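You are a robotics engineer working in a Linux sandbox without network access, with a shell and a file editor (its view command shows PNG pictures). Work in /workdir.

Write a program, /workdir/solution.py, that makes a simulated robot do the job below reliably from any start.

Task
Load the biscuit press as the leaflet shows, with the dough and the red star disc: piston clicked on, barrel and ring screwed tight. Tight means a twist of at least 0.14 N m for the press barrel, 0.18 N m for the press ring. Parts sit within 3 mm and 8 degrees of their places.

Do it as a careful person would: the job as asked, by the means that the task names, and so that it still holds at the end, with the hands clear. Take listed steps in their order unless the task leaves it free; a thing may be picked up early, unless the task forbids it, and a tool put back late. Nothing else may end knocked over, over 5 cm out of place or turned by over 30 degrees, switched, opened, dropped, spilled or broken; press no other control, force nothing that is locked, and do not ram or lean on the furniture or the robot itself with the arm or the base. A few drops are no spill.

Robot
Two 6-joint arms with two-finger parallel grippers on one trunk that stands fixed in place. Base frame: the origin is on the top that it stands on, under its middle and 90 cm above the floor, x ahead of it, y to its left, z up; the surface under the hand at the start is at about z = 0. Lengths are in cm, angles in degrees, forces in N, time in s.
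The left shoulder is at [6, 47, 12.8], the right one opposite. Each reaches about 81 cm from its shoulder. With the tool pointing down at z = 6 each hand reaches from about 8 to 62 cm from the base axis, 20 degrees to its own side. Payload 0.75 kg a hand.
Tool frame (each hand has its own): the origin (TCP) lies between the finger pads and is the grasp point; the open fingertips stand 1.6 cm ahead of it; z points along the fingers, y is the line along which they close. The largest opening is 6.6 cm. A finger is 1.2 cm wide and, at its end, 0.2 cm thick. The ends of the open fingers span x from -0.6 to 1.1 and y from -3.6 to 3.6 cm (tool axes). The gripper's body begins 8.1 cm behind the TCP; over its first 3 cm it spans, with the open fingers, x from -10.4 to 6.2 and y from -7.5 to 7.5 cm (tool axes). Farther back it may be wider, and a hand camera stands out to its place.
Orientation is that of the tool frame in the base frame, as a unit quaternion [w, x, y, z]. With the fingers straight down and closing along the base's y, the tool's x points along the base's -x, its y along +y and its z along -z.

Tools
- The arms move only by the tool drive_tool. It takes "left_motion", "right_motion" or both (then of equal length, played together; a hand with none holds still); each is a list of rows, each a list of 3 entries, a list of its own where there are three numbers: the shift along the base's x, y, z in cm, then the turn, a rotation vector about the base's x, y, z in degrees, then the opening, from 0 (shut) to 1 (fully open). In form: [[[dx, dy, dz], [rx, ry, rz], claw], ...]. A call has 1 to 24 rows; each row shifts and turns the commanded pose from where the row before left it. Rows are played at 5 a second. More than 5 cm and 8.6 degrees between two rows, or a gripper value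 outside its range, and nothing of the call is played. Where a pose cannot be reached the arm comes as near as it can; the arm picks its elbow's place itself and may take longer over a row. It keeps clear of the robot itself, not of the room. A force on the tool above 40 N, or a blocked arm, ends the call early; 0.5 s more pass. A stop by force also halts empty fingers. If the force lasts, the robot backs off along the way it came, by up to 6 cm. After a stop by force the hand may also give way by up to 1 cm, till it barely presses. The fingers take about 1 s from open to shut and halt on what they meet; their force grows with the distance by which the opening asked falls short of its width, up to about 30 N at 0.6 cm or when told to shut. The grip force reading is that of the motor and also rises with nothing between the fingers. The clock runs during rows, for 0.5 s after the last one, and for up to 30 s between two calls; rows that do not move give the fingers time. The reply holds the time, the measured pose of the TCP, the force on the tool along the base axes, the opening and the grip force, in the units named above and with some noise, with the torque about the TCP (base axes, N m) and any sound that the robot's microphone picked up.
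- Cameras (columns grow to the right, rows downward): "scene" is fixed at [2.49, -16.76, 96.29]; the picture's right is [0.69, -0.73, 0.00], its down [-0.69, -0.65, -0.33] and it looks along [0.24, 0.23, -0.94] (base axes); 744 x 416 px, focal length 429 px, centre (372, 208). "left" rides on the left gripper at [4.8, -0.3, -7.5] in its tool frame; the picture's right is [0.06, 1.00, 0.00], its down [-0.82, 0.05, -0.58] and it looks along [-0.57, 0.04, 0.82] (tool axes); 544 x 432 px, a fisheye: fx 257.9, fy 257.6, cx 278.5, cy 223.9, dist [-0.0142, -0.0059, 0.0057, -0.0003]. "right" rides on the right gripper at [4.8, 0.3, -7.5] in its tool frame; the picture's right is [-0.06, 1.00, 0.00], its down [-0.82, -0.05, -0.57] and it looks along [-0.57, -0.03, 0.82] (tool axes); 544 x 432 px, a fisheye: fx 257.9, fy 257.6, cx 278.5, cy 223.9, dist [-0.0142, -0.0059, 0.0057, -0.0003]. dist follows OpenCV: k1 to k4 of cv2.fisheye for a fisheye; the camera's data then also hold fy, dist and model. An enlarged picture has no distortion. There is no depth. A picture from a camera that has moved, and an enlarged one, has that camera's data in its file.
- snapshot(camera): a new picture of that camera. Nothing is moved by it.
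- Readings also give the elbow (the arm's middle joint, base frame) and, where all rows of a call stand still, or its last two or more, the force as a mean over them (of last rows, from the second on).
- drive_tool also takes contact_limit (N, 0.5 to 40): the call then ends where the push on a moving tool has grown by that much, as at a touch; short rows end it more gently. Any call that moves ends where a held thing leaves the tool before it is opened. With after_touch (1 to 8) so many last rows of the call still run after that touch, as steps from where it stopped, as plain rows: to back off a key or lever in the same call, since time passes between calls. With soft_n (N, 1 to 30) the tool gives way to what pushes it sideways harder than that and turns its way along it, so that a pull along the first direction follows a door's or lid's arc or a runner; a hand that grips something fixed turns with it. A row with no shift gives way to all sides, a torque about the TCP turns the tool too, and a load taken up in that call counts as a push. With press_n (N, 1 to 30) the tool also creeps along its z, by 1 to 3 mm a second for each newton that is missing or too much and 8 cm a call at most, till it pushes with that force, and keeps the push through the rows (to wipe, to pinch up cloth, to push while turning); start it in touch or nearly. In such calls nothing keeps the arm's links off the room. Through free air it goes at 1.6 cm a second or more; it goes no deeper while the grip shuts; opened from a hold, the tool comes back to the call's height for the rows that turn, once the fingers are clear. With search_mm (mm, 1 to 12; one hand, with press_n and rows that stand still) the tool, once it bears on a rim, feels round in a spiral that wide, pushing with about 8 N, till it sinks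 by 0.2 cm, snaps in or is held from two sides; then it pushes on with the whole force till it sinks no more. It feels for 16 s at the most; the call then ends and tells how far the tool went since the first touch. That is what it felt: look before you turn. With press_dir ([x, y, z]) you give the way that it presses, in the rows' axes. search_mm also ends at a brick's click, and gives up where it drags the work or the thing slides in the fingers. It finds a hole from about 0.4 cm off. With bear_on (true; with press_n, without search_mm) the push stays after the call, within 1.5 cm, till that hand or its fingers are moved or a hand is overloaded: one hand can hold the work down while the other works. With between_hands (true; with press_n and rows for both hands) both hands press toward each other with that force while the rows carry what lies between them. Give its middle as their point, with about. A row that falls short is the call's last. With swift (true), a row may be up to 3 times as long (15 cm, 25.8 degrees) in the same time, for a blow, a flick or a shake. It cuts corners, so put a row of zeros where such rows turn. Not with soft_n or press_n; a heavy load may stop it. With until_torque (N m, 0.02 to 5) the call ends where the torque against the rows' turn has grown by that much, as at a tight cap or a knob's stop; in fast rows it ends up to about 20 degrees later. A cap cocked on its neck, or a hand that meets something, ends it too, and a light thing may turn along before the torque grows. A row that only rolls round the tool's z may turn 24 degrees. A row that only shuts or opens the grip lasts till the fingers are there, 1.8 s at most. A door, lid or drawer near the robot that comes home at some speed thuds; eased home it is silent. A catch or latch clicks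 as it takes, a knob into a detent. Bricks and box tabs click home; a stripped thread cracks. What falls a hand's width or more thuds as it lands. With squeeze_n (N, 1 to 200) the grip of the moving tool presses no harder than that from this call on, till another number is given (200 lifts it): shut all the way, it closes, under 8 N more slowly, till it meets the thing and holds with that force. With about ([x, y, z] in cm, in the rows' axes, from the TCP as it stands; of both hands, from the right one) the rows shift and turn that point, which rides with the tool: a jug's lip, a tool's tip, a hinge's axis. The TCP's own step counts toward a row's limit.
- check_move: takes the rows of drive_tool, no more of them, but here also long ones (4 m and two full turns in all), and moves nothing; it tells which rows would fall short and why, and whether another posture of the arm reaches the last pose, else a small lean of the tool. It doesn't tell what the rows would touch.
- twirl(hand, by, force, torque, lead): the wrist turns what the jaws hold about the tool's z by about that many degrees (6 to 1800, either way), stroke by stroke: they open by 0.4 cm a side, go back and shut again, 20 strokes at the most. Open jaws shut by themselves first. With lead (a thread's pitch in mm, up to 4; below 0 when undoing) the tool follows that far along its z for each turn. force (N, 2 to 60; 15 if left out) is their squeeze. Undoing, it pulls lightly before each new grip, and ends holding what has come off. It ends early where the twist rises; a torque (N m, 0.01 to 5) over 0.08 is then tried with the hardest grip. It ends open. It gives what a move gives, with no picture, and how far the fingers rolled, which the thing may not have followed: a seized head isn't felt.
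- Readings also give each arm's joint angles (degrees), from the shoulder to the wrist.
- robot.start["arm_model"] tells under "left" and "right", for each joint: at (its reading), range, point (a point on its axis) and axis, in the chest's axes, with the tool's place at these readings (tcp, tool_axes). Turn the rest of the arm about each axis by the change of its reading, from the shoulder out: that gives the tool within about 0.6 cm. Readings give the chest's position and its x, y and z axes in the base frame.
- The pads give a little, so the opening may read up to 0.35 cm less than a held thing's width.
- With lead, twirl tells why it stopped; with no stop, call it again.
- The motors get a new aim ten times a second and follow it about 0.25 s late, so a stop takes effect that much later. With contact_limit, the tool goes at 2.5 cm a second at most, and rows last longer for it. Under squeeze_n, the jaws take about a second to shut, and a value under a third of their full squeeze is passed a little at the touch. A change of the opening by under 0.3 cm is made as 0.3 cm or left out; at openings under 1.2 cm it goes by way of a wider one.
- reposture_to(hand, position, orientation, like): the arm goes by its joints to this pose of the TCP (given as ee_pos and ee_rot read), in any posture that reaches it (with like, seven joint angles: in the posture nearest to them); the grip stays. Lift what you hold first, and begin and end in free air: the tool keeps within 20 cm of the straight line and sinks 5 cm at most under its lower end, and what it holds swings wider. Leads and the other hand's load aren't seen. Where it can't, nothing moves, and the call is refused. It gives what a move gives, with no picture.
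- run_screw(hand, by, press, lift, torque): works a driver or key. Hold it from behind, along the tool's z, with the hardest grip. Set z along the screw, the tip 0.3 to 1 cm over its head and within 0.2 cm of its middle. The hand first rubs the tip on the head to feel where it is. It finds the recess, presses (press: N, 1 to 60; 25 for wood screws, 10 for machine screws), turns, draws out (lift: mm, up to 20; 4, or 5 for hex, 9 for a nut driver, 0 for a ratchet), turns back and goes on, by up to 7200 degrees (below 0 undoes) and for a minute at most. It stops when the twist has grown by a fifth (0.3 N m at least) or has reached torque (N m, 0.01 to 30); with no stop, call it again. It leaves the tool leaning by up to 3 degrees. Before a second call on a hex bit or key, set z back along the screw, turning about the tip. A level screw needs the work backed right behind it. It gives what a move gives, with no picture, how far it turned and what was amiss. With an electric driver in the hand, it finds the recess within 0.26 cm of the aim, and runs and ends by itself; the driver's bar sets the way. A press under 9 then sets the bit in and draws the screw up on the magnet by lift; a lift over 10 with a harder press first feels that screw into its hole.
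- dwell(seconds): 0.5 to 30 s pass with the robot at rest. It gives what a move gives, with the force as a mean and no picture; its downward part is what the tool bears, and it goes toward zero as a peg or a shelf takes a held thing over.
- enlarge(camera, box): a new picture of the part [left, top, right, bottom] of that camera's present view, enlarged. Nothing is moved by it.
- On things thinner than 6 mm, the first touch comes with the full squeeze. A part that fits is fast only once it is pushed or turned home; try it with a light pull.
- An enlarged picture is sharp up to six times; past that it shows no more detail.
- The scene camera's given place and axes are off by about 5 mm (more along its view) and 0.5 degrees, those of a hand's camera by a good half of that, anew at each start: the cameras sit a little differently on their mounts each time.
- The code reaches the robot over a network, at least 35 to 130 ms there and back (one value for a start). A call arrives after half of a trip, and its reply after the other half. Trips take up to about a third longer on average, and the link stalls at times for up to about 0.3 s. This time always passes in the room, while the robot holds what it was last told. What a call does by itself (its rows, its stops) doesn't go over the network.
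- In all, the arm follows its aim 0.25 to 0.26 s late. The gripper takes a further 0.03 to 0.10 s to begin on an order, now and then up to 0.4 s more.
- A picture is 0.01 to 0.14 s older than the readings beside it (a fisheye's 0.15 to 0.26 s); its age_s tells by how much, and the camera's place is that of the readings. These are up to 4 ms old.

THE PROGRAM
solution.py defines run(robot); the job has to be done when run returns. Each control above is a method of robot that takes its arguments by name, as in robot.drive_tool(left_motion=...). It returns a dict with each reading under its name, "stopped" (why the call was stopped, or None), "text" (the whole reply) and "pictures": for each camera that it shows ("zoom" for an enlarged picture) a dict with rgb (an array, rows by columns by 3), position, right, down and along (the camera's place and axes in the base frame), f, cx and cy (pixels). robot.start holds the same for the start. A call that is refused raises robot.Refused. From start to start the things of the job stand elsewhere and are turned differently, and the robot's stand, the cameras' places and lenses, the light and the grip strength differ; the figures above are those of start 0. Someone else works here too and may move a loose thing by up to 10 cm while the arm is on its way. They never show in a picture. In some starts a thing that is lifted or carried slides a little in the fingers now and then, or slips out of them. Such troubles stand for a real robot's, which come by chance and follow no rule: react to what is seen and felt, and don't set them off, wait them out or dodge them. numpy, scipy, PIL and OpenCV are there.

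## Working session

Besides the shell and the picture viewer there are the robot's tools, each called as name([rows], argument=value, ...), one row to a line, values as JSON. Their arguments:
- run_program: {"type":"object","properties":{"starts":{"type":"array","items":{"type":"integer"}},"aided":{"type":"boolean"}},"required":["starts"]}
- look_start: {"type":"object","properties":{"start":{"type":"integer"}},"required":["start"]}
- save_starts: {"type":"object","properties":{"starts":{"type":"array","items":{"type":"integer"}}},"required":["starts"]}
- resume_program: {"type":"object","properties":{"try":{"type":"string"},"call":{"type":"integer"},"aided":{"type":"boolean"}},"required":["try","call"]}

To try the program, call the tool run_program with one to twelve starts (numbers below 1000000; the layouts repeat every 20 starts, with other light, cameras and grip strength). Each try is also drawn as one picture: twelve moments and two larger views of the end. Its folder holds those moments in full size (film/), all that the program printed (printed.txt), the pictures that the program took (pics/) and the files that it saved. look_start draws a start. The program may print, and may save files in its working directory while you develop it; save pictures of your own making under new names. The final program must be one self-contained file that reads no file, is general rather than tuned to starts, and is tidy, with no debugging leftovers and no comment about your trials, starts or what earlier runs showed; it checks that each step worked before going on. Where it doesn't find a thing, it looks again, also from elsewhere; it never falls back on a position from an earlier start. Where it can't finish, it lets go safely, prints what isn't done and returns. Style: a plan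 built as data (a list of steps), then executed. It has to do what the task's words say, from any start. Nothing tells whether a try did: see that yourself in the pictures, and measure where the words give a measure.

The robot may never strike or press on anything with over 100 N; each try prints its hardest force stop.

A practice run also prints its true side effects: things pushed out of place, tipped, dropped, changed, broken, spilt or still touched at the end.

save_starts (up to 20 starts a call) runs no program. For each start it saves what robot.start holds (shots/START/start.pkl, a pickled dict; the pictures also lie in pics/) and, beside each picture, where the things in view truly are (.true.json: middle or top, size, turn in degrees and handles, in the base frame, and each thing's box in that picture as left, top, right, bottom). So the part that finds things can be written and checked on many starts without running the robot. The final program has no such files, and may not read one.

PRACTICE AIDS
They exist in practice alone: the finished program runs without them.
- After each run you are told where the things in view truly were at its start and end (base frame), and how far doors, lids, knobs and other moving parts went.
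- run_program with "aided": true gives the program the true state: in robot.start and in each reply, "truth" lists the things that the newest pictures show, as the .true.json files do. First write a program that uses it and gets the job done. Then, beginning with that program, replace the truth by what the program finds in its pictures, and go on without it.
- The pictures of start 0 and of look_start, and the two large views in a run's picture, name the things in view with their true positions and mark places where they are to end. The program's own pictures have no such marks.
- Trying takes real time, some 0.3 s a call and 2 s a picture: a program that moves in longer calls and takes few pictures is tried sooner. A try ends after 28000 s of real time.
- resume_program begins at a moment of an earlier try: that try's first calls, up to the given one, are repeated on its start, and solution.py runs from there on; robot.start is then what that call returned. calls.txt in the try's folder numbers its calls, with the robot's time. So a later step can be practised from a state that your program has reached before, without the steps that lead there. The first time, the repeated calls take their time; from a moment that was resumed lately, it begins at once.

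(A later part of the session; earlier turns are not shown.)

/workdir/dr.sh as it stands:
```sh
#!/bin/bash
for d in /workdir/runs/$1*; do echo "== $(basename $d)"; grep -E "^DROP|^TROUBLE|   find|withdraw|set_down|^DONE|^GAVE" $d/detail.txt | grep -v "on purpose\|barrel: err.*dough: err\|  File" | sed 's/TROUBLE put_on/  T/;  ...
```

run_program(starts=[1030,1042,1045,1048,1051,1054], aided=true)

```text
start 1030: the program ran to its end; ended at 1446 s after 1234 calls; force stops 0; side effects: none; picture: runs/043_start1030/film.png
truly, at the start (base frame, cm): biscuit press head middle [19.0, -1.2, 4.4], turned -34.0 degrees; dough roll middle [30.8, -18.6, 4.3], turned -93.0 degrees; star disc middle [20.8, -18.1, 1.9], turned -93.0 degrees; press piston middle [26.6, 16.3, 1.3], turned -75.0 degrees; press barrel middle [35.0, 23.3, 6.4], turned -75.0 degrees; press ring middle [24.6, 23.4, 1.3], turned 155.0 degrees; press parts tray middle [30.2, 22.0, 0.6], turned -75.0 degrees; press disc tray middle [25.6, -23.1, 0.7], turned -93.0 degrees; bar disc middle [30.3, -28.2, 1.9], turned -93.0 degrees; flower disc middle [20.3, -27.7, 1.9], turned -93.0 degrees; biscuit press leaflet middle [58.8, 13.2, 13.3], turned -91.0 degrees; chopping board middle [60.0, -37.0, 0.7], turned 90.0 degrees
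truly, at the end (base frame, cm): biscuit press head middle [18.9, -0.8, 4.4], turned -148.0 degrees; dough roll middle [18.9, -1.0, 13.2], turned 7.0 degrees; star disc middle [19.0, -0.8, 17.9], turned 139.0 degrees; press barrel middle [18.9, -0.8, 12.0], turned -45.0 degrees; press ring middle [18.9, -0.8, 17.8], turned 156.0 degrees; flower disc middle [19.9, -27.5, 1.9], turned -93.0 degrees; bar disc middle [29.7, -27.5, 1.9], turned -113.0 degrees; press disc tray middle [25.1, -22.9, 0.7], turned -93.0 degrees; press parts tray middle [30.1, 22.1, 0.6], turned -75.0 degrees; chopping board middle [60.0, -37.0, 0.7], turned 90.0 degrees; biscuit press leaflet middle [58.8, 13.2, 13.3], turned -91.0 degrees
DONE 1445.4 1234

start 1042: the program ran to its end; ended at 346 s after 313 calls; force stops 0; side effects: bp barrel is still touched; picture: runs/043_start1042/film.png
truly, at the start (base frame, cm): biscuit press head middle [18.0, -5.0, 4.4], turned 51.0 degrees; dough roll middle [24.3, -25.7, 4.3], turned -4.0 degrees; star disc middle [16.0, -23.2, 1.9], turned -90.0 degrees; press piston middle [20.2, 11.9, 1.3], turned 11.0 degrees; press barrel middle [27.3, 17.2, 6.4], turned -70.0 degrees; press ring middle [16.4, 18.1, 1.3], turned -70.0 degrees; biscuit press leaflet middle [50.3, 5.8, 13.3], turned -80.0 degrees; bar disc middle [26.0, -32.8, 1.9], turned -90.0 degrees; press parts tray middle [22.6, 15.5, 0.6], turned -70.0 degrees; press disc tray middle [21.0, -28.0, 0.7], turned -90.0 degrees; flower disc middle [16.0, -32.8, 1.9], turned -90.0 degrees; chopping board middle [55.0, -42.0, 0.7], turned 90.0 degrees
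truly, at the end (base frame, cm): biscuit press head middle [18.0, -5.2, 4.4], turned 51.0 degrees; dough roll middle [24.3, -25.7, 4.3], turned -4.0 degrees; star disc middle [16.0, -23.2, 1.9], turned -90.0 degrees; press piston middle [18.0, -5.2, 8.4], turned -64.0 degrees; press barrel middle [23.9, 6.5, 12.3], turned -5.0 degrees; press ring middle [16.4, 18.0, 1.3], turned -70.0 degrees; press parts tray middle [22.6, 15.5, 0.6], turned -70.0 degrees; biscuit press leaflet middle [50.3, 5.8, 13.3], turned -80.0 degrees; press disc tray middle [21.0, -28.0, 0.7], turned -90.0 degrees; bar disc middle [26.0, -32.8, 1.9], turned -90.0 degrees
GAVE UP

start 1045: the program ran to its end; ended at 1215 s after 1073 calls; force stops 0; side effects: none; picture: runs/043_start1045/film.png
truly, at the start (base frame, cm): biscuit press head middle [18.0, 0.9, 4.4], turned 111.0 degrees; dough roll middle [27.9, -14.6, 4.3], turned -112.0 degrees; star disc middle [21.0, -13.2, 1.9], turned -90.0 degrees; press piston middle [20.4, 18.3, 1.3], turned -34.0 degrees; press barrel middle [31.8, 26.2, 6.4], turned -86.0 degrees; press ring middle [21.5, 30.0, 1.3], turned -86.0 degrees; press parts tray middle [26.8, 25.9, 0.6], turned -86.0 degrees; press disc tray middle [26.0, -18.0, 0.7], turned -90.0 degrees; bar disc middle [31.0, -22.8, 1.9], turned -90.0 degrees; flower disc middle [21.0, -22.8, 1.9], turned -90.0 degrees; biscuit press leaflet middle [57.3, 11.7, 13.3], turned -91.0 degrees
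truly, at the end (base frame, cm): biscuit press head middle [19.4, 1.0, 4.4], turned 57.0 degrees; dough roll middle [19.6, 0.9, 13.2], turned -123.0 degrees; star disc middle [28.2, -21.1, 0.9], turned 45.0 degrees; press barrel middle [19.4, 1.0, 12.0], turned -23.0 degrees; press ring middle [18.7, 33.2, 1.3], turned -95.0 degrees; flower disc middle [22.0, -20.3, 1.9], turned -76.0 degrees; bar disc middle [33.1, -19.5, 1.9], turned -100.0 degrees; press disc tray middle [27.2, -14.8, 0.7], turned -89.0 degrees; press parts tray middle [23.3, 28.3, 0.6], turned -94.0 degrees; chopping board middle [60.0, -32.0, 0.7], turned 90.0 degrees; biscuit press leaflet middle [57.3, 11.7, 13.3], turned -91.0 degrees
GAVE UP

start 1048: the program ran to its end; ended at 1286 s after 1131 calls; force stops 0; side effects: none; picture: runs/043_start1048/film.png
truly, at the start (base frame, cm): biscuit press head middle [24.2, -9.9, 4.4], turned 41.0 degrees; dough roll middle [36.0, -23.2, 4.3], turned -90.0 degrees; star disc middle [26.0, -23.2, 1.9], turned -90.0 degrees; press piston middle [33.9, 8.2, 1.3], turned 35.0 degrees; press barrel middle [38.8, 14.8, 6.4], turned -96.0 degrees; press ring middle [29.3, 20.3, 1.3], turned -96.0 degrees; press parts tray middle [33.8, 15.3, 0.6], turned -96.0 degrees; bar disc middle [36.0, -32.8, 1.9], turned -90.0 degrees; flower disc middle [26.0, -32.8, 1.9], turned -90.0 degrees; press disc tray middle [31.0, -28.0, 0.7], turned -90.0 degrees; biscuit press leaflet middle [65.9, 4.2, 13.3], turned -99.0 degrees
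truly, at the end (base frame, cm): biscuit press head middle [23.4, -9.4, 4.4], turned -19.0 degrees; dough roll middle [23.2, -9.5, 13.2], turned -169.0 degrees; star disc middle [23.3, -9.5, 17.9], turned -129.0 degrees; press barrel middle [23.3, -9.4, 12.0], turned -22.0 degrees; press ring middle [23.3, -9.4, 17.8], turned -20.0 degrees; flower disc middle [25.7, -33.4, 1.9], turned -89.0 degrees; bar disc middle [35.7, -33.2, 1.9], turned -89.0 degrees; press disc tray middle [30.6, -28.5, 0.7], turned -89.0 degrees; press parts tray middle [33.9, 15.8, 0.6], turned -97.0 degrees
DONE 1285.6 1131

start 1051: the program ran to its end; ended at 301 s after 275 calls; force stops 0; side effects: bp barrel is still touched; picture: runs/043_start1051/film.png
truly, at the start (base frame, cm): biscuit press head middle [15.6, -3.0, 4.4], turned -173.0 degrees; dough roll middle [18.4, -17.1, 4.3], turned -43.0 degrees; star disc middle [11.8, -17.2, 1.9], turned -98.0 degrees; press piston middle [10.3, 15.1, 1.3], turned 89.0 degrees; press barrel middle [21.0, 19.0, 6.4], turned -90.0 degrees; press ring middle [11.0, 23.5, 1.3], turned -90.0 degrees; biscuit press leaflet middle [43.6, 8.6, 13.3], turned -78.0 degrees; bar disc middle [20.4, -28.1, 1.9], turned -98.0 degrees; press disc tray middle [16.1, -22.7, 0.7], turned -98.0 degrees; press parts tray middle [16.0, 19.0, 0.6], turned -90.0 degrees; flower disc middle [10.5, -26.7, 1.9], turned -98.0 degrees; chopping board middle [50.0, -37.0, 0.7], turned 90.0 degrees
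truly, at the end (base frame, cm): biscuit press head middle [15.6, -2.8, 4.4], turned -173.0 degrees; dough roll middle [18.4, -17.1, 4.3], turned -43.0 degrees; star disc middle [11.8, -17.2, 1.9], turned -98.0 degrees; press piston middle [15.6, -2.8, 8.4], turned 58.0 degrees; press barrel middle [19.0, 6.9, 12.8], turned -50.0 degrees; press ring middle [11.0, 23.5, 1.3], turned -90.0 degrees; press parts tray middle [16.0, 19.0, 0.6], turned -90.0 degrees; biscuit press leaflet middle [43.6, 8.6, 13.3], turned -78.0 degrees; press disc tray middle [16.1, -22.7, 0.7], turned -98.0 degrees; bar disc middle [20.4, -28.1, 1.9], turned -98.0 degrees; flower disc middle [10.5, -26.7, 1.9], turned -98.0 degrees
GAVE UP

start 1054: the program ran to its end; ended at 1297 s after 1155 calls; force stops 0; side effects: bp barrel was dropped, not set down; bp dough was dropped, not set down; picture: runs/043_start1054/film.png
truly, at the start (base frame, cm): biscuit press head middle [18.5, 0.5, 4.4], turned -45.0 degrees; dough roll middle [23.3, -18.3, 4.3], turned 172.0 degrees; star disc middle [17.1, -17.1, 1.9], turned -106.0 degrees; press piston middle [18.0, 17.5, 1.3], turned -85.0 degrees; press barrel middle [27.5, 22.8, 6.4], turned -85.0 degrees; press ring middle [19.3, 25.5, 1.3], turned -9.0 degrees; biscuit press leaflet middle [48.8, 7.7, 13.3], turned -97.0 degrees; press parts tray middle [22.6, 22.4, 0.6], turned -85.0 degrees; press disc tray middle [20.6, -23.1, 0.7], turned -106.0 degrees; bar disc middle [24.0, -29.1, 1.9], turned -106.0 degrees; flower disc middle [14.4, -26.3, 1.9], turned -106.0 degrees
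truly, at the end (base frame, cm): biscuit press head middle [18.5, 0.1, 4.4], turned 68.0 degrees; dough roll middle [18.5, -0.1, 13.2], turned 140.0 degrees; star disc middle [18.5, 0.1, 17.9], turned -88.0 degrees; press barrel middle [18.5, 0.1, 12.0], turned -162.0 degrees; press ring middle [18.5, 0.1, 17.8], turned 154.0 degrees; bar disc middle [24.0, -29.2, 1.9], turned -106.0 degrees; flower disc middle [14.4, -26.4, 1.9], turned -106.0 degrees; press parts tray middle [22.5, 22.4, 0.6], turned -85.0 degrees; press disc tray middle [20.6, -23.2, 0.7], turned -106.0 degrees; chopping board middle [55.0, -37.0, 0.7], turned 90.0 degrees; biscuit press leaflet middle [48.8, 7.7, 13.3], turned -97.0 degrees
truly, parts that move: label drawer slides from 0 (shut) to 240 (open) mm: 0 at the start, 0 to 0 on the way, 0 at the end; scoop drawer slides from 0 (shut) to 240 (open) mm: 0 at the start, 0 to 0 on the way, 0 at the end
DONE 1296.5 1155
```

```bash
cd /workdir; ./dr.sh 043 200
```

```text
== 043_start1030
DROP piston from [24.2, 11.0, 8.8] to ([26.4, 15.4, 1.3], 0) press [18.6, -0.8]
   find piston: err 0.8 at [26.4, 15.4, 1.3] tilt 0
DROP barrel from [28.8, 12.1, 10.6] to ([32.7, 18.7, 6.4], 0) press [18.2, -1.3]
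   find barrel: err 0.5 at [32.7, 18.7, 6.4] tilt 0
DROP dough from [27.6, -11.0, 15.0] to ([32.1, -20.8, 2.3], 90) press [18.4, -0.5]
   find dough: err 0.7 at [32.1, -20.8, 2.3] tilt 90
      552 set_down.descend r n2 t649 [ 30.19 -18.56  11.22] lean [-1.22 -0.79] roll 2 N 2.3 T 0.04 w 3.54 g 2 foot [ 29.92 -18.89   2.71]
      553 set_down.descend r n2 t650 [ 30.28 -18.81  10.64] lean [-0.68 -0.32] roll 1 N 3.0 T -0.04 w 3.54 g 3 foot [ 29.94 -19.2    2.13]
      554 set_down.descend r n2 t651 [ 30.36 -18.69  10.3 ] lean [-0.68 -0.32] roll 1 N 3.3 T 0.00 w 3.54 g 4 foot [ 30.01 -19.08   1.79]
      555 set_down.descend r n2 t652 [ 30.4  -18.72  10.04] lean [-0.69 -0.3 ] roll 2 N 3.2 T 0.00 w 3.54 g 3 foot [ 30.05 -19.12   1.54]
      556 set_down.descend r n2 t653 [ 30.32 -18.67   9.72] lean [-0.54 -0.37] roll 2 N 3.0 T -0.01 w 3.54 g 3 foot [ 29.95 -19.06   1.21]
      557 set_down.descend r n1 t654 [ 30.34 -18.66   9.35] lean [-0.75 -0.45] roll 2 N 3.8 T -0.05 w 3.54 g 3 foot [ 30.   -19.04   0.85]
      558 set_down.descend r n2 t655 [ 30.49 -18.51   9.2 ] lean [-1.08 -0.85] roll 1 N 7.6 T -0.05 w 3.54 g 3 foot [ 30.21 -18.82   0.68]
      559 set_down.descend r n2 t656 [ 30.32 -18.58   8.98] lean [-1.08 -0.59] roll 2 N 7.3 T -0.01 w 3.56 g 4 foot [ 30.03 -18.93   0.47]
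      560 set_down.descend r n1 t657 [ 30.26 -18.58   8.63] lean [-0.7  -0.29] roll 2 N 9.1 T 0.00 w 3.63 g 5 foot [ 29.91 -18.98   0.12]
   set_down -> ok
DROP disc from [19.6, -5.5, 20.5] to ([18.6, -16.1, 1.5], 165) press [18.5, -0.5]
   find disc: err 0.7 at [18.6, -16.1, 1.5] tilt 165
  T disc LEFT call 731
   find disc: err 0.7 at [22.4, -16.5, 1.6] tilt 23
DROP disc from [21.8, -16.3, 16.2] to ([22.7, -16.0, 1.5], 18) press [18.5, -0.5]
   find disc: err 0.6 at [22.7, -16.0, 1.5] tilt 18
DROP ring from [22.1, 12.5, 19.5] to ([27.1, 20.6, 1.3], 0) press [18.5, -0.5]
   find ring: err 0.5 at [27.1, 20.6, 1.3] tilt 0
DROP ring from [26.7, 19.8, 17.0] to ([30.9, 14.7, 1.8], 10) press [18.5, -0.5]
   find ring: err 0.6 at [30.9, 14.7, 1.8] tilt 10
DONE 1445.4 1234
== 043_start1042
  T piston the piston is not where it was call 39
   find piston: err 0.3 at [22.6, 10.0, 1.3] tilt 0
DROP piston from [22.1, 6.3, 13.7] to ([22.2, 8.1, 1.3], 0) press [18.4, -5.0]
   find piston: err 0.4 at [22.2, 8.1, 1.3] tilt 0
DROP barrel from [24.7, 2.7, 12.7] to ([28.6, -4.0, 2.5], 90) press [18.0, -5.4]
   find barrel: err 0.3 at [28.6, -4.0, 2.5] tilt 90
  T barrel the right arm does not get where it should call 288
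  T barrel the right arm does not get where it should call 292
  T barrel the right arm does not get where it should call 296
  T barrel the right arm does not get where it should call 300
  T barrel the right arm does not get where it should call 304
  T barrel the right arm does not get where it should call 308
  T barrel the right arm does not get where it should call 312
GAVE UP
== 043_start1045
DROP piston from [19.1, 6.7, 10.9] to ([23.3, 14.6, 1.6], 157) press [17.4, 1.2]
   find piston: err 0.8 at [23.3, 14.6, 1.6] tilt 157
   find piston: err 1.0 at [22.0, 15.1, 2.1] tilt 90
  T piston the piston is not the right way up call 171
   find piston: err 0.9 at [20.5, 16.9, 0.9] tilt 0
  T barrel the barrel is not where it was call 349
   find barrel: err 0.9 at [28.3, 27.9, 6.4] tilt 0
DROP barrel from [24.2, 8.5, 13.0] to ([25.8, 14.1, 6.0], 0) press [17.3, 0.9]
   find barrel: err 0.8 at [25.8, 14.1, 6.0] tilt 0
DROP dough from [24.7, -3.7, 21.5] to ([25.7, -0.8, 2.0], 90) press [18.5, 1.1]
   find dough: err 0.3 at [25.7, -0.8, 2.0] tilt 90
      720 set_down.descend r n1 t851 [ 26.71 -14.86  10.28] lean [-45.94  -9.32] roll 120 N 0.8 T 0.04 w 3.39 g 6 foot [ 27.4  -14.75   1.96]
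      721 set_down.descend r n2 t852 [ 26.89 -14.63  10.06] lean [-45.74 -10.02] roll 121 N 2.5 T -0.09 w 3.39 g 6 foot [ 27.55 -14.42   1.74]
      722 set_down.descend r n2 t853 [ 26.86 -14.77   9.54] lean [-45.88  -9.54] roll 122 N 3.1 T -0.07 w 3.39 g 5 foot [ 27.54 -14.63   1.22]
      723 set_down.descend r n2 t854 [ 26.89 -14.84   9.17] lean [-46.01  -9.33] roll 122 N 2.9 T -0.04 w 3.39 g 5 foot [ 27.6  -14.72   0.85]
      724 set_down.descend r n2 t855 [ 26.87 -14.89   8.83] lean [-46.    -9.39] roll 123 N 3.7 T -0.05 w 3.39 g 6 foot [ 27.58 -14.77   0.51]
      725 set_down.descend r n1 t855 [ 26.81 -14.74   8.61] lean [-45.91  -9.9 ] roll 124 N 4.1 T -0.00 w 3.39 g 5 foot [ 27.51 -14.58   0.29]
      726 set_down.descend r n1 t856 [ 26.86 -14.64   8.6 ] lean [-46.12 -10.05] roll 125 N 6.8 T -0.02 w 3.39 g 6 foot [ 27.62 -14.45   0.28]
      727 set_down.descend r n1 t857 [ 26.88 -14.66   8.5 ] lean [-46.14  -9.95] roll 125 N 9.5 T 0.03 w 3.39 g 6 foot [ 27.64 -14.48   0.19]
   set_down -> ok
DROP disc from [20.6, -12.8, 14.7] to ([21.0, -13.0, 1.9], 0) press [18.6, 0.9]
   find disc: err 0.6 at [21.0, -13.0, 1.9] tilt 0
DROP disc from [18.8, 0.7, 22.8] to ([26.5, -23.7, 0.9], 0) press [18.6, 0.9]
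   find disc: err 1.0 at [26.5, -23.7, 0.9] tilt 0
  T disc the fingers met something at the disc call 906
  T disc LEFT call 938
   find disc: err 0.8 at [27.6, -23.5, 0.9] tilt 0
  T disc the fingers met something at the disc call 973
  T disc the fingers met something at the disc call 997
  T disc the disc is not held as it should be call 1031
   find disc: err 0.9 at [27.6, -22.3, 0.9] tilt 0
  T disc the disc is not held as it should be call 1070
GAVE UP
== 043_start1048
DROP piston from [33.1, 8.2, 11.5] to ([34.0, 8.5, 1.3], 0) press [23.7, -9.9]
   find piston: err 1.1 at [34.0, 8.5, 1.3] tilt 0
DROP barrel from [35.4, 7.8, 9.1] to ([38.4, 13.2, 6.4], 0) press [24.0, -10.1]
   find barrel: err 0.6 at [38.4, 13.2, 6.4] tilt 0
DROP dough from [31.0, -16.5, 18.5] to ([37.2, -13.1, 2.0], 90) press [23.7, -9.5]
   find dough: err 0.3 at [37.2, -13.1, 2.0] tilt 90
  T dough the fingers met something at the dough call 503
      565 set_down.descend r n3 t646 [ 33.1  -24.38   9.86] lean [-47.74   5.39] roll 124 N -8.2 T 0.07 w 3.38 g 5 foot [ 34.15 -24.62   1.52]
      566 set_down.descend r n2 t647 [ 33.14 -24.16   9.91] lean [-47.62   5.09] roll 126 N 3.1 T -0.07 w 3.38 g 5 foot [ 34.17 -24.16   1.57]
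      567 set_down.descend r n2 t648 [ 33.3 -24.1   9.6] lean [-47.63   5.18] roll 126 N 2.2 T -0.07 w 3.38 g 6 foot [ 34.33 -24.18   1.26]
      568 set_down.descend r n2 t649 [ 33.5  -23.89   9.44] lean [-48.02   4.8 ] roll 128 N 3.1 T 0.00 w 3.38 g 6 foot [ 34.63 -23.94   1.11]
      569 set_down.descend r n2 t650 [ 33.43 -23.95   9.21] lean [-47.93   4.96] roll 128 N 1.8 T 0.05 w 3.38 g 5 foot [ 34.53 -24.01   0.88]
      570 set_down.descend r n2 t651 [ 33.28 -24.2    8.7 ] lean [-47.64   5.17] roll 128 N 2.9 T -0.08 w 3.38 g 6 foot [ 34.31 -24.29   0.36]
      571 set_down.descend r n1 t652 [ 33.34 -24.08   8.61] lean [-47.88   4.97] roll 129 N 6.7 T -0.01 w 3.39 g 5 foot [ 34.42 -24.19   0.27]
      572 set_down.descend r n1 t653 [ 33.34 -24.07   8.49] lean [-48.05   5.28] roll 130 N 8.1 T 0.06 w 3.43 g 7 foot [ 34.47 -24.24   0.17]
   set_down -> ok
DROP disc from [25.1, -13.3, 20.8] to ([26.4, -19.5, 1.7], 8) press [23.7, -9.3]
   find disc: err 0.2 at [26.4, -19.5, 1.7] tilt 8
DROP disc from [26.5, -18.9, 12.4] to ([26.3, -19.5, 1.6], 23) press [23.7, -9.3]
   find disc: err 0.4 at [26.3, -19.5, 1.6] tilt 23
DROP ring from [25.3, 1.0, 19.1] to ([25.4, 3.5, 0.9], 0) press [23.6, -9.3]
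   find ring: err 0.5 at [25.4, 3.5, 0.9] tilt 0
DROP ring from [25.0, 3.2, 14.2] to ([24.0, 2.5, 0.9], 0) press [23.6, -9.3]
   find ring: err 0.3 at [24.0, 2.5, 0.9] tilt 0
DONE 1285.6 1131
== 043_start1051
DROP piston from [10.6, 15.3, 6.6] to ([10.4, 15.0, 1.3], 0) press [15.7, -3.0]
   find piston: err 0.3 at [10.4, 15.0, 1.3] tilt 0
DROP barrel from [21.4, -0.1, 15.0] to ([29.8, -7.2, 2.5], 90) press [15.7, -3.0]
   find barrel: err 0.1 at [29.8, -7.2, 2.5] tilt 90
  T barrel the right arm does not get where it should call 250
  T barrel the right arm does not get where it should call 254
  T barrel the right arm does not get where it should call 258
  T barrel the right arm does not get where it should call 262
  T barrel the right arm does not get where it should call 266
  T barrel the right arm does not get where it should call 270
  T barrel the right arm does not get where it should call 274
GAVE UP
== 043_start1054
DROP piston from [18.2, 17.1, 7.9] to ([18.0, 17.5, 1.3], 0) press [18.5, 0.8]
   find piston: err 0.4 at [18.0, 17.5, 1.3] tilt 0
DROP barrel from [23.9, 4.1, 14.5] to ([33.5, 8.2, 2.5], 90) press [18.6, 0.4]
   find barrel: err 0.2 at [33.5, 8.2, 2.5] tilt 90
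      249 set_down.descend l n2 t270 [26.83 21.52 13.01] lean [-50.86 -24.39] roll -151 N 1.9 T -0.00 w 4.86 g 33 foot [27.7  21.91  2.21]
      250 set_down.descend l n2 t271 [26.84 21.46 12.65] lean [-50.89 -24.29] roll -151 N 3.4 T 0.03 w 4.86 g 33 foot [27.7  21.93  1.86]
      251 set_down.descend l n1 t272 [26.83 21.4  12.34] lean [-50.92 -24.16] roll -151 N 3.3 T 0.03 w 4.86 g 33 foot [27.72 21.87  1.55]
      252 set_down.descend l n1 t273 [26.85 21.39 11.97] lean [-50.94 -24.37] roll -152 N 3.1 T 0.04 w 4.86 g 32 foot [27.63 21.8   1.17]
      253 set_down.descend l n2 t274 [26.89 21.37 11.61] lean [-50.99 -24.21] roll -153 N 2.6 T -0.01 w 4.86 g 32 foot [27.74 21.69  0.81]
      254 set_down.descend l n2 t275 [26.73 21.34 11.56] lean [-50.95 -24.02] roll -153 N 13.7 T -0.08 w 4.86 g 33 foot [27.7  21.72  0.77]
   set_down -> ok
DROP dough from [24.5, -3.6, 23.2] to ([24.3, -6.1, 3.9], 0) press [18.7, -0.3]
   find dough: err 0.3 at [24.3, -6.1, 3.9] tilt 0
DROP disc from [18.7, -4.2, 20.8] to ([31.7, -8.5, 0.5], 0) press [18.8, -0.2]
   find disc: err 0.2 at [31.7, -8.5, 0.5] tilt 0
DROP disc from [32.2, -7.9, 16.9] to ([32.1, -7.9, 0.5], 0) press [18.8, -0.2]
   find disc: err 0.2 at [32.1, -7.9, 0.5] tilt 0
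DROP ring from [19.4, 12.5, 18.9] to ([19.2, 17.5, 1.3], 0) press [18.9, -0.2]
   find ring: err 0.3 at [19.2, 17.5, 1.3] tilt 0
DROP ring from [19.1, 17.1, 13.9] to ([18.0, 16.2, 1.3], 0) press [18.9, -0.2]
   find ring: err 0.4 at [18.0, 16.2, 1.3] tilt 0
DONE 1296.5 1155
```

```bash
cd /workdir && grep -n -A6 "TROUBLE put_on barrel" runs/043_start1042/detail.txt | head -30 | cut -c1-420; grep -n -B22 "TROUBLE put_on barrel" runs/043_start1042/detail.txt | head -50 | cut -c1-220
```

```text
317:TROUBLE put_on barrel dropped on purpose call 228
318-  File "solution.py", line 1468, in put_on | self.insert(grip.arm, grip.lean) | ~~~~~~~~~~~^^^^^^^^^^^^^^^^^^^^^
319-  File "solution.py", line 1713, in insert | try: _ins(self,arm,lean) |      ~~~~^^^^^^^^^^^^^^^
320-  File "solution.py", line 1326, in insert | self.travel(arm, outlook().raised(1)) | ~~~~~~~~~~~^^^^^^^^^^^^^^^^^^^^^^^^^^
321-  File "solution.py", line 1116, in travel | self.go(arm, goal) | ~~~~~~~^^^^^^^^^^^
322-  File "solution.py", line 1136, in go | arm.move(*min(ways, key=lambda way: way[0])[1], goal) | ~~~~~~~~^^^^^^^^^^^^^^^^^^^^^^^^^^^^^^^^^^^^^^^^^^^^^
323-  File "solution.py", line 737, in move | self.play([a.twist_to(b) for a, b in zip(poses, poses[1:])] + [np.zeros(6)]) | ~~~~~~~~~^^^^^^^^^^^^^^^^^^^^^^^^^^^^^^^^^^^^^^^^^^^^^^^^^^^^^^^^^^^^^^^^^^^
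--
413:TROUBLE put_on barrel the right arm does not get where it should call 288
414-  File "solution.py", line 1464, in put_on | (self.turn_over if name in UPTURNED else self.stand_up)(name) | ~~~~~~~~~~~~~~~~~~~~~~~~~~~~~~~~~~~~~~~~~~~~~~~~~~~~~~~^^^^^^
415-  File "solution.py", line 1291, in stand_up | self.set_down(grip.arm, self.spots[name]) | ~~~~~~~~~~~~~^^^^^^^^^^^^^^^^^^^^^^^^^^^^
416-  File "solution.py", line 1669, in wrapped | r=f(self,*a,**k); out('  ',name,*[x for x in a if isinstance(x,str)],'->',show(r)); return r
417-  File "solution.py", line 1279, in set_down | self.travel(arm, Pose(foot + (length(arm.grasp.p) + OVER_LOW_THINGS) * UP, rotation)) | ~~~~~~~~~~~^^^^^^^^^^^^^^^^^^^^^^^^^^^^^^^^^^^^^^^^^^^^^^^^^^^^^^^^^^^^^^^^^^^^^^^^^^
418-  File "solution.py", line 1116, in travel | self.go(arm, goal) | ~~~~~~~^^^^^^^^^^^
419-  File "solution.py", line 1136, in go | arm.move(*min(ways, key=lambda way: way[0])[1], goal) | ~~~~~~~~^^^^^^^^^^^^^^^^^^^^^^^^^^^^^^^^^^^^^^^^^^^^^
--
435:TROUBLE put_on barrel the right arm does not get where it should call 292
436-  File "solution.py", line 1544, in recover | self.set_down(arm, self.spots[arm.held]) | ~~~~~~~~~~~~~^^^^^^^^^^^^^^^^^^^^^^^^^^^
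437-  File "solution.py", line 1669, in wrapped | r=f(self,*a,**k); out('  ',name,*[x for x in a if isinstance(x,str)],'->',show(r)); return r
438-  File "solution.py", line 1279, in set_down | self.travel(arm, Pose(foot + (length(arm.grasp.p) + OVER_LOW_THINGS) * UP, rotation)) | ~~~~~~~~~~~^^^^^^^^^^^^^^^^^^^^^^^^^^^^^^^^^^^^^^^^^^^^^^^^^^^^^^^^^^^^^^^^^^^^^^^^^^
439-  File "solution.py", line 1116, in travel | self.go(arm, goal) | ~~~~~~~^^^^^^^^^^^
440-  File "solution.py", line 1136, in go | arm.move(*min(ways, key=lambda way: way[0])[1], goal) | ~~~~~~~~^^^^^^^^^^^^^^^^^^^^^^^^^^^^^^^^^^^^^^^^^^^^^
441-  File "solution.py", line 739, in move | raise Trouble(f"the {self.side} arm does not get where it should")
--
456:TROUBLE put_on barrel the right arm does not get where it should call 296
457-  File "solution.py", line 1544, in recover | self.set_down(arm, self.spots[arm.held]) | ~~~~~~~~~~~~~^^^^^^^^^^^^^^^^^^^^^^^^^^^
458-  File "solution.py", line 1669, in wrapped | r=f(self,*a,**k); out('  ',name,*[x for x in a if isinstance(x,str)],'->',show(r)); return r
459-  File "solution.py", line 1279, in set_down | self.travel(arm, Pose(foot + (length(arm.grasp.p) + OVER_LOW_THINGS) * UP, rotation)) | ~~~~~~~~~~~^^^^^^^^^^^^^^^^^^^^^^^^^^^^^^^^^^^^^^^^^^^^^^^^^^^^^^^^^^^^^^^^^^^^^^^^^^
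460-  File "solution.py", line 1116, in travel | self.go(arm, goal) | ~~~~~~~^^^^^^^^^^^
461-  File "solution.py", line 1136, in go | arm.move(*min(ways, key=lambda way: way[0])[1], goal) | ~~~~~~~~^^^^^^^^^^^^^^^^^^^^^^^^^^^^^^^^^^^^^^^^^^^^^
295-      208 take.descend l n2 t243 [27.36 17.   13.91] lean [-10.33  14.4 ] roll 1 N 3.9 T 0.02 w 6.60 g 0
296-      209 take.descend l n2 t244 [27.27 17.05 13.46] lean [-10.13  14.3 ] roll 1 N 3.9 T -0.05 w 6.60 g 0
297-      210 take.descend l n2 t245 [27.3  17.02 13.05] lean [-9.94 14.59] roll 2 N 4.5 T -0.07 w 6.60 g 0
298-      211 take.descend l n1 t246 [27.43 17.12 12.7 ] lean [-10.52  14.32] roll 1 N 3.8 T 0.06 w 6.60 g 0
299-      212 take.descend l n1 t247 [27.46 17.04 12.39] lean [-10.38  14.29] roll 1 N 3.9 T -0.05 w 6.60 g 0
300-      213 take.descend l n1 t247 [27.21 16.99 12.15] lean [-10.07  14.57] roll 2 N 2.4 T -0.01 w 6.60 g 0
301-      214 take.descend l n1 t248 [27.21 17.   12.13] lean [-10.11  14.55] roll 2 N 2.3 T 0.07 w 6.60 g 0
302-      215 take.descend l n1 t249 [27.38 17.13 12.12] lean [-10.52  14.32] roll 1 N 2.9 T 0.07 w 6.60 g 0
303-      216 take.descend l n1 t250 [27.37 17.12 12.12] lean [-10.45  14.37] roll 1 N 2.8 T -0.04 w 6.60 g 0
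304-   descend -> -0.14
305-      217 take.set_opening l n3 t251 [27.38 17.12 12.11] lean [-10.4   14.22] roll 1 N 3.7 T -0.01 w 4.91 g 26
306-      218 take.rise l n2 t252 [27.26 17.26 12.11] lean [-10.03  13.76] roll 1 N -0.8 T -0.03 w 4.91 g 25 foot [27.28 17.09  0.29]
307-      219 take.rise l n2 t253 [27.32 17.18 12.34] lean [-10.07  13.66] roll 1 N -2.3 T 0.04 w 4.91 g 25 foot [27.35 17.04  0.52]
308-      220 take.rise l n2 t254 [27.28 17.11 12.45] lean [-9.93 13.96] roll 2 N -8.5 T -0.06 w 4.91 g 25 foot [27.28 16.91  0.63]
309-      221 take.rise l n2 t255 [27.47 17.04 12.91] lean [-10.15  14.21] roll 2 N -8.4 T 0.01 w 4.91 g 25 foot [27.53 16.78  1.09]
310-      222 take.rise l n2 t256 [27.45 17.18 13.38] lean [-10.76  14.28] roll 1 N -7.9 T 0.04 w 4.91 g 25 foot [27.63 16.91  1.56]
311-      223 take.rise l n1 t257 [27.35 17.11 13.6 ] lean [-10.35  14.32] roll 2 N -8.4 T -0.04 w 4.91 g 25 foot [27.45 16.83  1.78]
312-   [31] check_grip mid [27.52 16.83  8.73] moved [0.08 0.03 0.02] tilt [-0.29  0.55] match 0.81 seen 1.00
313-      225 go.move l n3 t258 [27.39 17.02 16.79] lean [-10.28  14.26] roll 2 N -7.6 T -0.02 w 4.91 g 24 foot [27.59 16.74  5.  ]
314-      226 go.move l n6 t260 [24.5   3.13 24.49] lean [-6.19 17.12] roll 6 N 2.0 T -0.02 w 6.60 g 0 foot [24.67  2.69 12.69]
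315-   TEXT 226 ['heard: thud']
316-DROP barrel from [24.7, 2.7, 12.7] to ([28.6, -4.0, 2.5], 90) press [18.0, -5.4]
317:TROUBLE put_on barrel dropped on purpose call 228
--
391-      272 take.rise r n2 t312 [30.26 -8.93  3.78] lean [  5.1 -27.3] roll 90 N -9.7 T -0.09 w 4.86 g 24 foot [26.57  1.98  3.29]
392-      273 take.rise r n1 t313 [30.15 -9.02  4.07] lean [  5.54 -26.87] roll 91 N -8.7 T -0.10 w 4.86 g 25 foot [26.4   1.86  3.52]
393-   [35] check_grip mid [28.69 -4.71  3.57] moved [ 0.12 -0.11  0.16] tilt [ 17.83 -54.13] match 0.72 seen 0.81
394-      275 take.rise r n2 t314 [30.18 -8.99  4.53] lean [  5.41 -26.95] roll 92 N -8.5 T -0.10 w 4.86 g 24 foot [26.65  1.78  3.32]
395-      276 take.rise r n2 t315 [30.09 -9.04  4.98] lean [  5.45 -26.84] roll 92 N -8.9 T -0.08 w 4.86 g 24 foot [26.56  1.73  3.74]
396-      277 take.rise r n2 t316 [30.19 -8.93  5.53] lean [  5.81 -26.65] roll 93 N -9.2 T -0.09 w 4.86 g 24 foot [26.52  1.79  4.27]
397-   [36] check_grip mid [28.69 -4.62  4.99] moved [ 0.    0.   -0.02] tilt [ 18.36 -53.91] match 0.74 seen 0.83
398-      279 take.rise r n2 t317 [30.17 -8.92  5.99] lean [  5.78 -26.63] roll 93 N -9.3 T -0.11 w 4.86 g 25 foot [26.51  1.79  4.67]
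399-      280 take.rise r n2 t318 [30.19 -8.95  6.48] lean [  5.75 -26.64] roll 94 N -9.1 T -0.09 w 4.86 g 24 foot [26.54  1.77  5.17]
400-      281 take.rise r n2 t319 [30.23 -8.89  6.99] lean [  5.73 -26.59] roll 95 N -9.1 T -0.08 w 4.86 g 24 foot [26.58  1.82  5.67]
401-   [37] check_grip mid [28.78 -4.63  6.45] moved [-0.    0.   -0.01] tilt [ 18.31 -53.89] match 0.72 seen 0.83
402-   stance barrel -> cost 0.1 yaw 56
403-      283 go.move r n5 t321 [30.76 -8.72 16.35] lean [  5.21 -26.33] roll 106 N -8.9 T -0.08 w 4.86 g 25 foot [27.23  2.02 14.92]
404-      284 go.move r n2 t322 [30.55 -8.79 16.82] lean [  5.1 -26.9] roll 105 N -8.1 T 0.06 w 4.86 g 25 foot [26.92  1.94 15.49]
405-      285 go.move r n24 t326 [29.12  7.09 17.19] lean [  3.07 -10.61] roll 58 N 2.7 T 0.00 w 4.86 g 24 foot [19.51  7.14 11.07]
406-   TEXT 285 ['right hand out of reach, approached as far as the arm can: row 18 (row 18: the arm is stretched; short by 0.9 cm and 4.0 degrees)']
407-      286 go.move r n7 t327 [29.14  7.09 16.69] lean [  3.11 -10.25] roll 57 N -3.1 T 0.02 w 4.86 g 25 foot [19.53  7.01 10.56]
408-   TEXT 286 ['right hand out of reach, approached as far as the arm can: row 1 (row 1: the arm is stretched; short by 0.8 cm and 3.0 degrees)']
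409-      287 go.move r n13 t328 [29.16  7.09 15.6 ] lean [ 3.6  -9.38] roll 56 N -6.0 T -0.02 w 4.86 g 24 foot [19.52  6.75  9.53]
410-   TEXT 287 ['right hand out of reach, approached as far as the arm can: row 2 (row 2: the arm is stretched; short by 0.7 cm and 3.0 degrees)']
411-      288 go.move r n13 t329 [28.95  7.13 17.09] lean [  2.97 -10.33] roll 56 N 1.6 T 0.00 w 4.86 g 24 foot [19.4   6.76 10.89]
412-   TEXT 288 ['right hand out of reach, approached as far as the arm can: row 2 (row 2: the arm is stretched; short by 0.7 cm and 3.0 degrees)']
413:TROUBLE put_on barrel the right arm does not get where it should call 288
414-  File "solution.py", line 1464, in put_on | (self.turn_over if name in UPTURNED else self.stand_up)(name) | ~~~~~~~~~~~~~~~~~~~~~~~~~~~~~~~~~~~~~~~~~~~~~~~~~~~~~~~^^^^^^
415-  File "solution.py", line 1291, in stand_up | self.set_down(grip.arm, self.spots[name]) | ~~~~~~~~~~~~~^^^^^^^^^^^^^^^^^^^^^^^^^^^^
416-  File "solution.py", line 1669, in wrapped | r=f(self,*a,**k); out('  ',name,*[x for x in a if isinstance(x,str)],'->',show(r)); return r
```

```bash
cd /workdir && grep -n -A3 "TROUBLE put_on barrel" runs/043_start1051/detail.txt | head -8 | cut -c1-420; grep -n -B18 "TROUBLE put_on barrel" runs/043_start1051/detail.txt | head -40 | cut -c1-220; sed -n 284,290p runs/043_start1042/calls.txt | cut -c1-400; cat exp/dbg.py | head -80
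```

```text
263:TROUBLE put_on barrel dropped on purpose call 191
264-  File "solution.py", line 1468, in put_on | self.insert(grip.arm, grip.lean) | ~~~~~~~~~~~^^^^^^^^^^^^^^^^^^^^^
265-  File "solution.py", line 1713, in insert | try: _ins(self,arm,lean) |      ~~~~^^^^^^^^^^^^^^^
266-  File "solution.py", line 1326, in insert | self.travel(arm, outlook().raised(1)) | ~~~~~~~~~~~^^^^^^^^^^^^^^^^^^^^^^^^^^
--
357:TROUBLE put_on barrel the right arm does not get where it should call 250
358-  File "solution.py", line 1464, in put_on | (self.turn_over if name in UPTURNED else self.stand_up)(name) | ~~~~~~~~~~~~~~~~~~~~~~~~~~~~~~~~~~~~~~~~~~~~~~~~~~~~~~~^^^^^^
359-  File "solution.py", line 1291, in stand_up | self.set_down(grip.arm, self.spots[name]) | ~~~~~~~~~~~~~^^^^^^^^^^^^^^^^^^^^^^^^^^^^
245-      175 take.descend l n2 t199 [20.59 19.23 14.15] lean [-8.13 15.84] roll -1 N 3.7 T -0.04 w 6.60 g 0
246-      176 take.descend l n2 t200 [20.72 19.41 13.6 ] lean [-8.33 15.47] roll -1 N 2.6 T -0.03 w 6.60 g 0
247-      177 take.descend l n2 t201 [20.78 19.33 13.25] lean [-8.24 15.57] roll -1 N 2.9 T -0.07 w 6.60 g 0
248-      178 take.descend l n2 t202 [20.6  19.34 12.88] lean [-8.31 15.66] roll -1 N 4.1 T -0.04 w 6.60 g 0
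249-      179 take.descend l n1 t202 [20.64 19.27 12.57] lean [-8.39 15.8 ] roll -2 N 3.3 T 0.04 w 6.60 g 0
250-      180 take.descend l n1 t203 [20.62 19.38 12.23] lean [-8.35 15.8 ] roll -1 N 4.0 T -0.01 w 6.60 g 0
251-   descend -> 0.05
252-      181 take.set_opening l n3 t205 [20.63 19.42 12.13] lean [-8.22 15.6 ] roll -1 N 2.6 T -0.07 w 4.92 g 28
253-      182 take.rise l n2 t206 [20.54 19.56 12.12] lean [-8.03 15.08] roll -1 N -2.1 T -0.03 w 4.92 g 28 foot [20.64 19.38  0.2 ]
254-      183 take.rise l n2 t207 [20.56 19.62 12.33] lean [-7.95 14.78] roll -1 N -5.5 T 0.05 w 4.92 g 28 foot [20.65 19.5   0.41]
255-      184 take.rise l n2 t208 [20.57 19.38 12.66] lean [-7.84 15.22] roll -1 N -9.7 T -0.07 w 4.92 g 28 foot [20.63 19.17  0.74]
256-      185 take.rise l n2 t209 [20.6  19.42 13.16] lean [-8.28 15.98] roll -1 N -9.1 T 0.03 w 4.92 g 28 foot [20.76 19.04  1.25]
257-      186 take.rise l n2 t210 [20.66 19.44 13.53] lean [-8.22 15.66] roll -1 N -8.4 T 0.10 w 4.92 g 28 foot [20.8  19.14  1.62]
258-   [30] check_grip mid [20.83 19.1   8.58] moved [ 0.06 -0.1   0.05] tilt [-0.35  0.63] match 0.83 seen 1.00
259-      188 go.move l n3 t211 [20.8  19.43 16.87] lean [-8.32 15.66] roll -1 N -8.3 T 0.04 w 4.92 g 28 foot [21.06 18.95  5.01]
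260-      189 go.move l n9 t214 [21.29  0.44 26.85] lean [-3.67 16.99] roll 5 N 1.9 T -0.00 w 6.60 g 0 foot [21.37 -0.02 14.98]
261-   TEXT 189 ['heard: thud']
262-DROP barrel from [21.4, -0.1, 15.0] to ([29.8, -7.2, 2.5], 90) press [15.7, -3.0]
263:TROUBLE put_on barrel dropped on purpose call 191
--
339-      237 take.rise r n2 t270 [ 33.62 -11.27   5.66] lean [ 15.78 -19.83] roll 76 N -10.2 T -0.08 w 4.88 g 28 foot [25.87 -2.61  4.81]
340-      238 take.rise r n2 t270 [ 33.65 -11.24   6.18] lean [ 15.5 -20.1] roll 76 N -9.2 T 0.10 w 4.88 g 28 foot [25.95 -2.55  5.34]
341-   [35] check_grip mid [30.6  -7.68  5.21] moved [ 0.03  0.02 -0.17] tilt [ 37.74 -43.04] match 0.83 seen 0.87
342-      240 take.rise r n2 t272 [ 33.6  -11.26   6.57] lean [ 15.7 -20.1] roll 77 N -10.1 T -0.01 w 4.88 g 28 foot [25.99 -2.49  5.32]
343-      241 take.rise r n2 t273 [ 33.63 -11.25   7.21] lean [ 15.4  -20.17] roll 77 N -9.2 T -0.02 w 4.88 g 27 foot [26.02 -2.49  5.93]
344-      242 take.rise r n2 t274 [ 33.73 -11.25   7.52] lean [ 15.22 -20.26] roll 78 N -9.5 T -0.08 w 4.88 g 27 foot [26.15 -2.46  6.22]
345-      243 take.rise r n1 t274 [ 33.74 -11.27   7.75] lean [ 15.41 -20.  ] roll 78 N -9.7 T -0.02 w 4.88 g 28 foot [26.16 -2.48  6.45]
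346-   [36] check_grip mid [30.69 -7.66  6.79] moved [ 0.   -0.    0.01] tilt [ 37.4  -43.31] match 0.83 seen 0.86
347-   stance barrel -> cost 0.3 yaw 48
348-      245 go.move r n5 t276 [ 34.08 -10.97  16.53] lean [ 15.16 -19.7 ] roll 87 N -9.8 T 0.00 w 4.88 g 27 foot [26.6  -2.11 15.12]
349-      246 go.move r n2 t278 [ 33.9  -11.09  16.96] lean [ 15.15 -19.71] roll 86 N -8.8 T 0.01 w 4.88 g 28 foot [26.3  -2.35 15.54]
350-      247 go.move r n24 t281 [25.61  7.3  17.8 ] lean [ 6.04 -8.79] roll 61 N 2.2 T 0.01 w 4.88 g 28 foot [15.32  6.41 12.36]
351-   TEXT 247 ['right hand out of reach, approached as far as the arm can: row 14 (row 14: the arm is stretched; short by 0.3 cm and 1.0 degrees)']
352-      248 go.move r n1 t282 [25.64  7.29 17.94] lean [ 6.06 -9.02] roll 60 N 2.2 T -0.02 w 4.88 g 28 foot [15.35  6.43 12.5 ]
353-      249 go.move r n11 t283 [25.72  7.43 17.96] lean [ 5.6  -9.25] roll 60 N 1.5 T 0.04 w 4.88 g 28 foot [15.5   6.45 12.41]
354-   TEXT 249 ['right hand out of reach, approached as far as the arm can: row 2 (row 2: the arm is stretched; short by 0.9 cm and 3.0 degrees)']
355-      250 go.move r n11 t284 [25.53  7.49 17.85] lean [ 5.42 -8.89] roll 59 N 1.6 T 0.01 w 4.88 g 28 foot [15.35  6.34 12.25]
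356-   TEXT 250 ['right hand out of reach, approached as far as the arm can: row 2 (row 2: the arm is stretched; short by 0.9 cm and 3.0 degrees)']
357:TROUBLE put_on barrel the right arm does not get where it should call 250
--
284 322.1 s drive_tool
285 326.5 s drive_tool
286 327.3 s drive_tool
287 328.2 s drive_tool
288 329.2 s drive_tool
289 329.2 s snapshot
290 330.3 s drive_tool


# ======================= development add-on (not in the final build)
import pickle, time, traceback
np.set_printoptions(precision=2,suppress=True,linewidth=200)
class D: n=0; calls=0; tag=''; cell=None; log=None; stops=None
def note(*a): print(*a); print(*a,file=D.log)
def detail(*a): print(*a,file=D.log)
def overlay(camera,shape,fit,blockers=()):
    im=camera.tones.astype('u1').copy()
    _,px,n,_=shown_edges(camera,shape,fit.pose,blockers,7)
    if len(px):
        o,w=edge_peaks(camera,px,n,4); k=(w*np.exp(-.5*o**2)).max(1)
        for q,kk in zip(px,k): cv2.circle(im,tuple(np.round(q).astype(int)),1,(0,255,0) if kk>.3 else (255,0,255),-1)
    return im
_find_shape=find_shape
def find_shape(camera,shape,guesses,reach,spread,blockers=(),**k):
    fit=_find_shape(camera,shape,guesses,reach,spread,blockers,**k); D.n+=1; guess=guesses[0]
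    who=traceback.extract_stack()[-2].name
    if who=='measure': who=traceback.extract_stack()[-3].name.strip('<>')
    cv2.imwrite(f'o{D.n:03d}_{who}.jpg',overlay(camera,shape,fit,blockers)[...,::-1])
    detail(f'   [{D.n}] {who} mid',fit.pose.at(shape.middle),'moved',fit.pose.at(shape.middle)-guess.at(shape.middle),'tilt',np.degrees(fit.pose.axis[:2]),'match %.2f seen %.2f'%(fit.match,fit.seen))
    return fit
class Counter:
    def __init__(s,robot): s.r=robot; s.start=robot.start; s.Refused=robot.Refused
    def __getattr__(s,k):
        def f(**a):
            D.calls+=1; r=getattr(s.r,k)(**a)
            if k=='drive_tool':
                c=D.cell; c.readings=r
                for arm in c.arms:
                    m=a.get(arm.side+'_motion')
                    if m:
                        st=[f.name for f in traceback.extract_stack() if f.name not in('f','order','play','step','wrapped')]
                        p=arm.pose()
                        detail(f"      {D.calls} {st[-2]}.{st[-1]} {arm.side[0]} n{len(m)} t{r['time']:.0f}",p.p,'lean',np.degrees(-p.axis[:2]),'roll %.0f N %.1f T %.2f w %.2f g %.0f'%(arm.roll(),arm.bearing(),arm.twist(),arm.opening(),arm.reading('grip_force')),*(['foot',(p*arm.grasp).p] if arm.held else []))
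                extra=[l for l in r['text'].split('\n') if not l.startswith(('left_','right_','chest','time','truth','stops so far')) and 'joints allow' not in l]
                if extra: (detail if 'torque grew' in extra[0] or "robot's body" in extra[0] or 'left the tool' in extra[0] else note)('   TEXT',D.calls,extra)
            if k=='reposture_to': detail('      reposture',D.calls,r[a['hand']+'_joint angles'],r[a['hand']+'_ee_pos'],r['stopped'])
            return r
        return f
TN={'piston':'press piston','ring':'press ring','barrel':'press barrel','head':'biscuit press head','disc':'star disc','dough':'dough roll'}
def truths(c):
    T={}
    for cam in('scene','left','right'):
        for t in c.robot.snapshot(camera=cam).get('truth',[]): T[t['name']]=t
        if all(n in T for n in TN.values()): break
    return {n:T[t] for n,t in TN.items() if t in T}
def show_truth(c,tag=''):
    if 'truth' in c.robot.start:
        for n,t in truths(c).items(): detail('   TRUTH',tag,n,t['centre'],'yaw',t['yaw'],'tilt',t['tilt'],t['foot_top_z'])
_find_all=Cell.find_all
def find_all(self,but=None):
    miss=self.missing()
    if not miss: return
    try: _find_all(self,but)
    finally:
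        if 'truth' in self.robot.start:
            T=truths(self); line=''
            for n in miss:
                if n in T: line+=f" {n}:"+(' err %.1f'%length((self.place(n).at(SHAPES[n].height/2)-T[n]['centre'])[:2]) if n in self.known else ' NOT FOUND')+(f" at {T[n]['centre']} tilt {T[n]['tilt']}" if len(miss)<6 else '')
            (note if len(miss)<6 or self.missing() else detail)('   find'+line)
        elif len(miss)<6: note('   find',*[(n,self.place(n).p.round(1).tolist(),round(tilt_of(self.place(n)))) if n in self.known else (n,None) for n in miss])
Cell.find_all=find_all
_cand=Survey.candidates
def candidates(self,shape,paints,poses):
    t=time.process_time(); r=_cand(self,shape,paints,poses); detail('   candidates',paints[0],len(poses),'%.1fs'%(time.process_time()-t),[(p.p.round(1).tolist(),p.axis.round(2).tolist()) for p,z in r]); return r
Survey.candidates=candidates
def wrap_method(cls,name,show=lambda r:r,out=lambda *a:note(*a)):
    f=getattr(cls,name)
    def wrapped(self,*a,**k):
        r=f(self,*a,**k); out('  ',name,*[x for x in a if isinstance(x,str)],'->',show(r)); return r
    setattr(cls,name,wrapped)
wrap_method(Cell,'stance',lambda r:'cost %.1f yaw %.0f'%r,detail)
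wrap_method(Cell,'set_down',lambda r:'ok')
wrap_method(Cell,'withdraw')
wrap_method(Cell,'best_grip',lambda t:'%s yaw %.0f lean %.0f cost %.1f'%(t.arm.side,t.yaw,t.lean,t.cost),detail)
wrap_method(Cell,'sight_on_press',lambda r:'%.2f match %.2f tilt %.1f'%(r[1],r[0].match,tilt_of(r[0].pose)),detail)
wrap_method(Arm,'descend',lambda z:'%.2f'%z,detail)
def checkpoint(c,tag):
```

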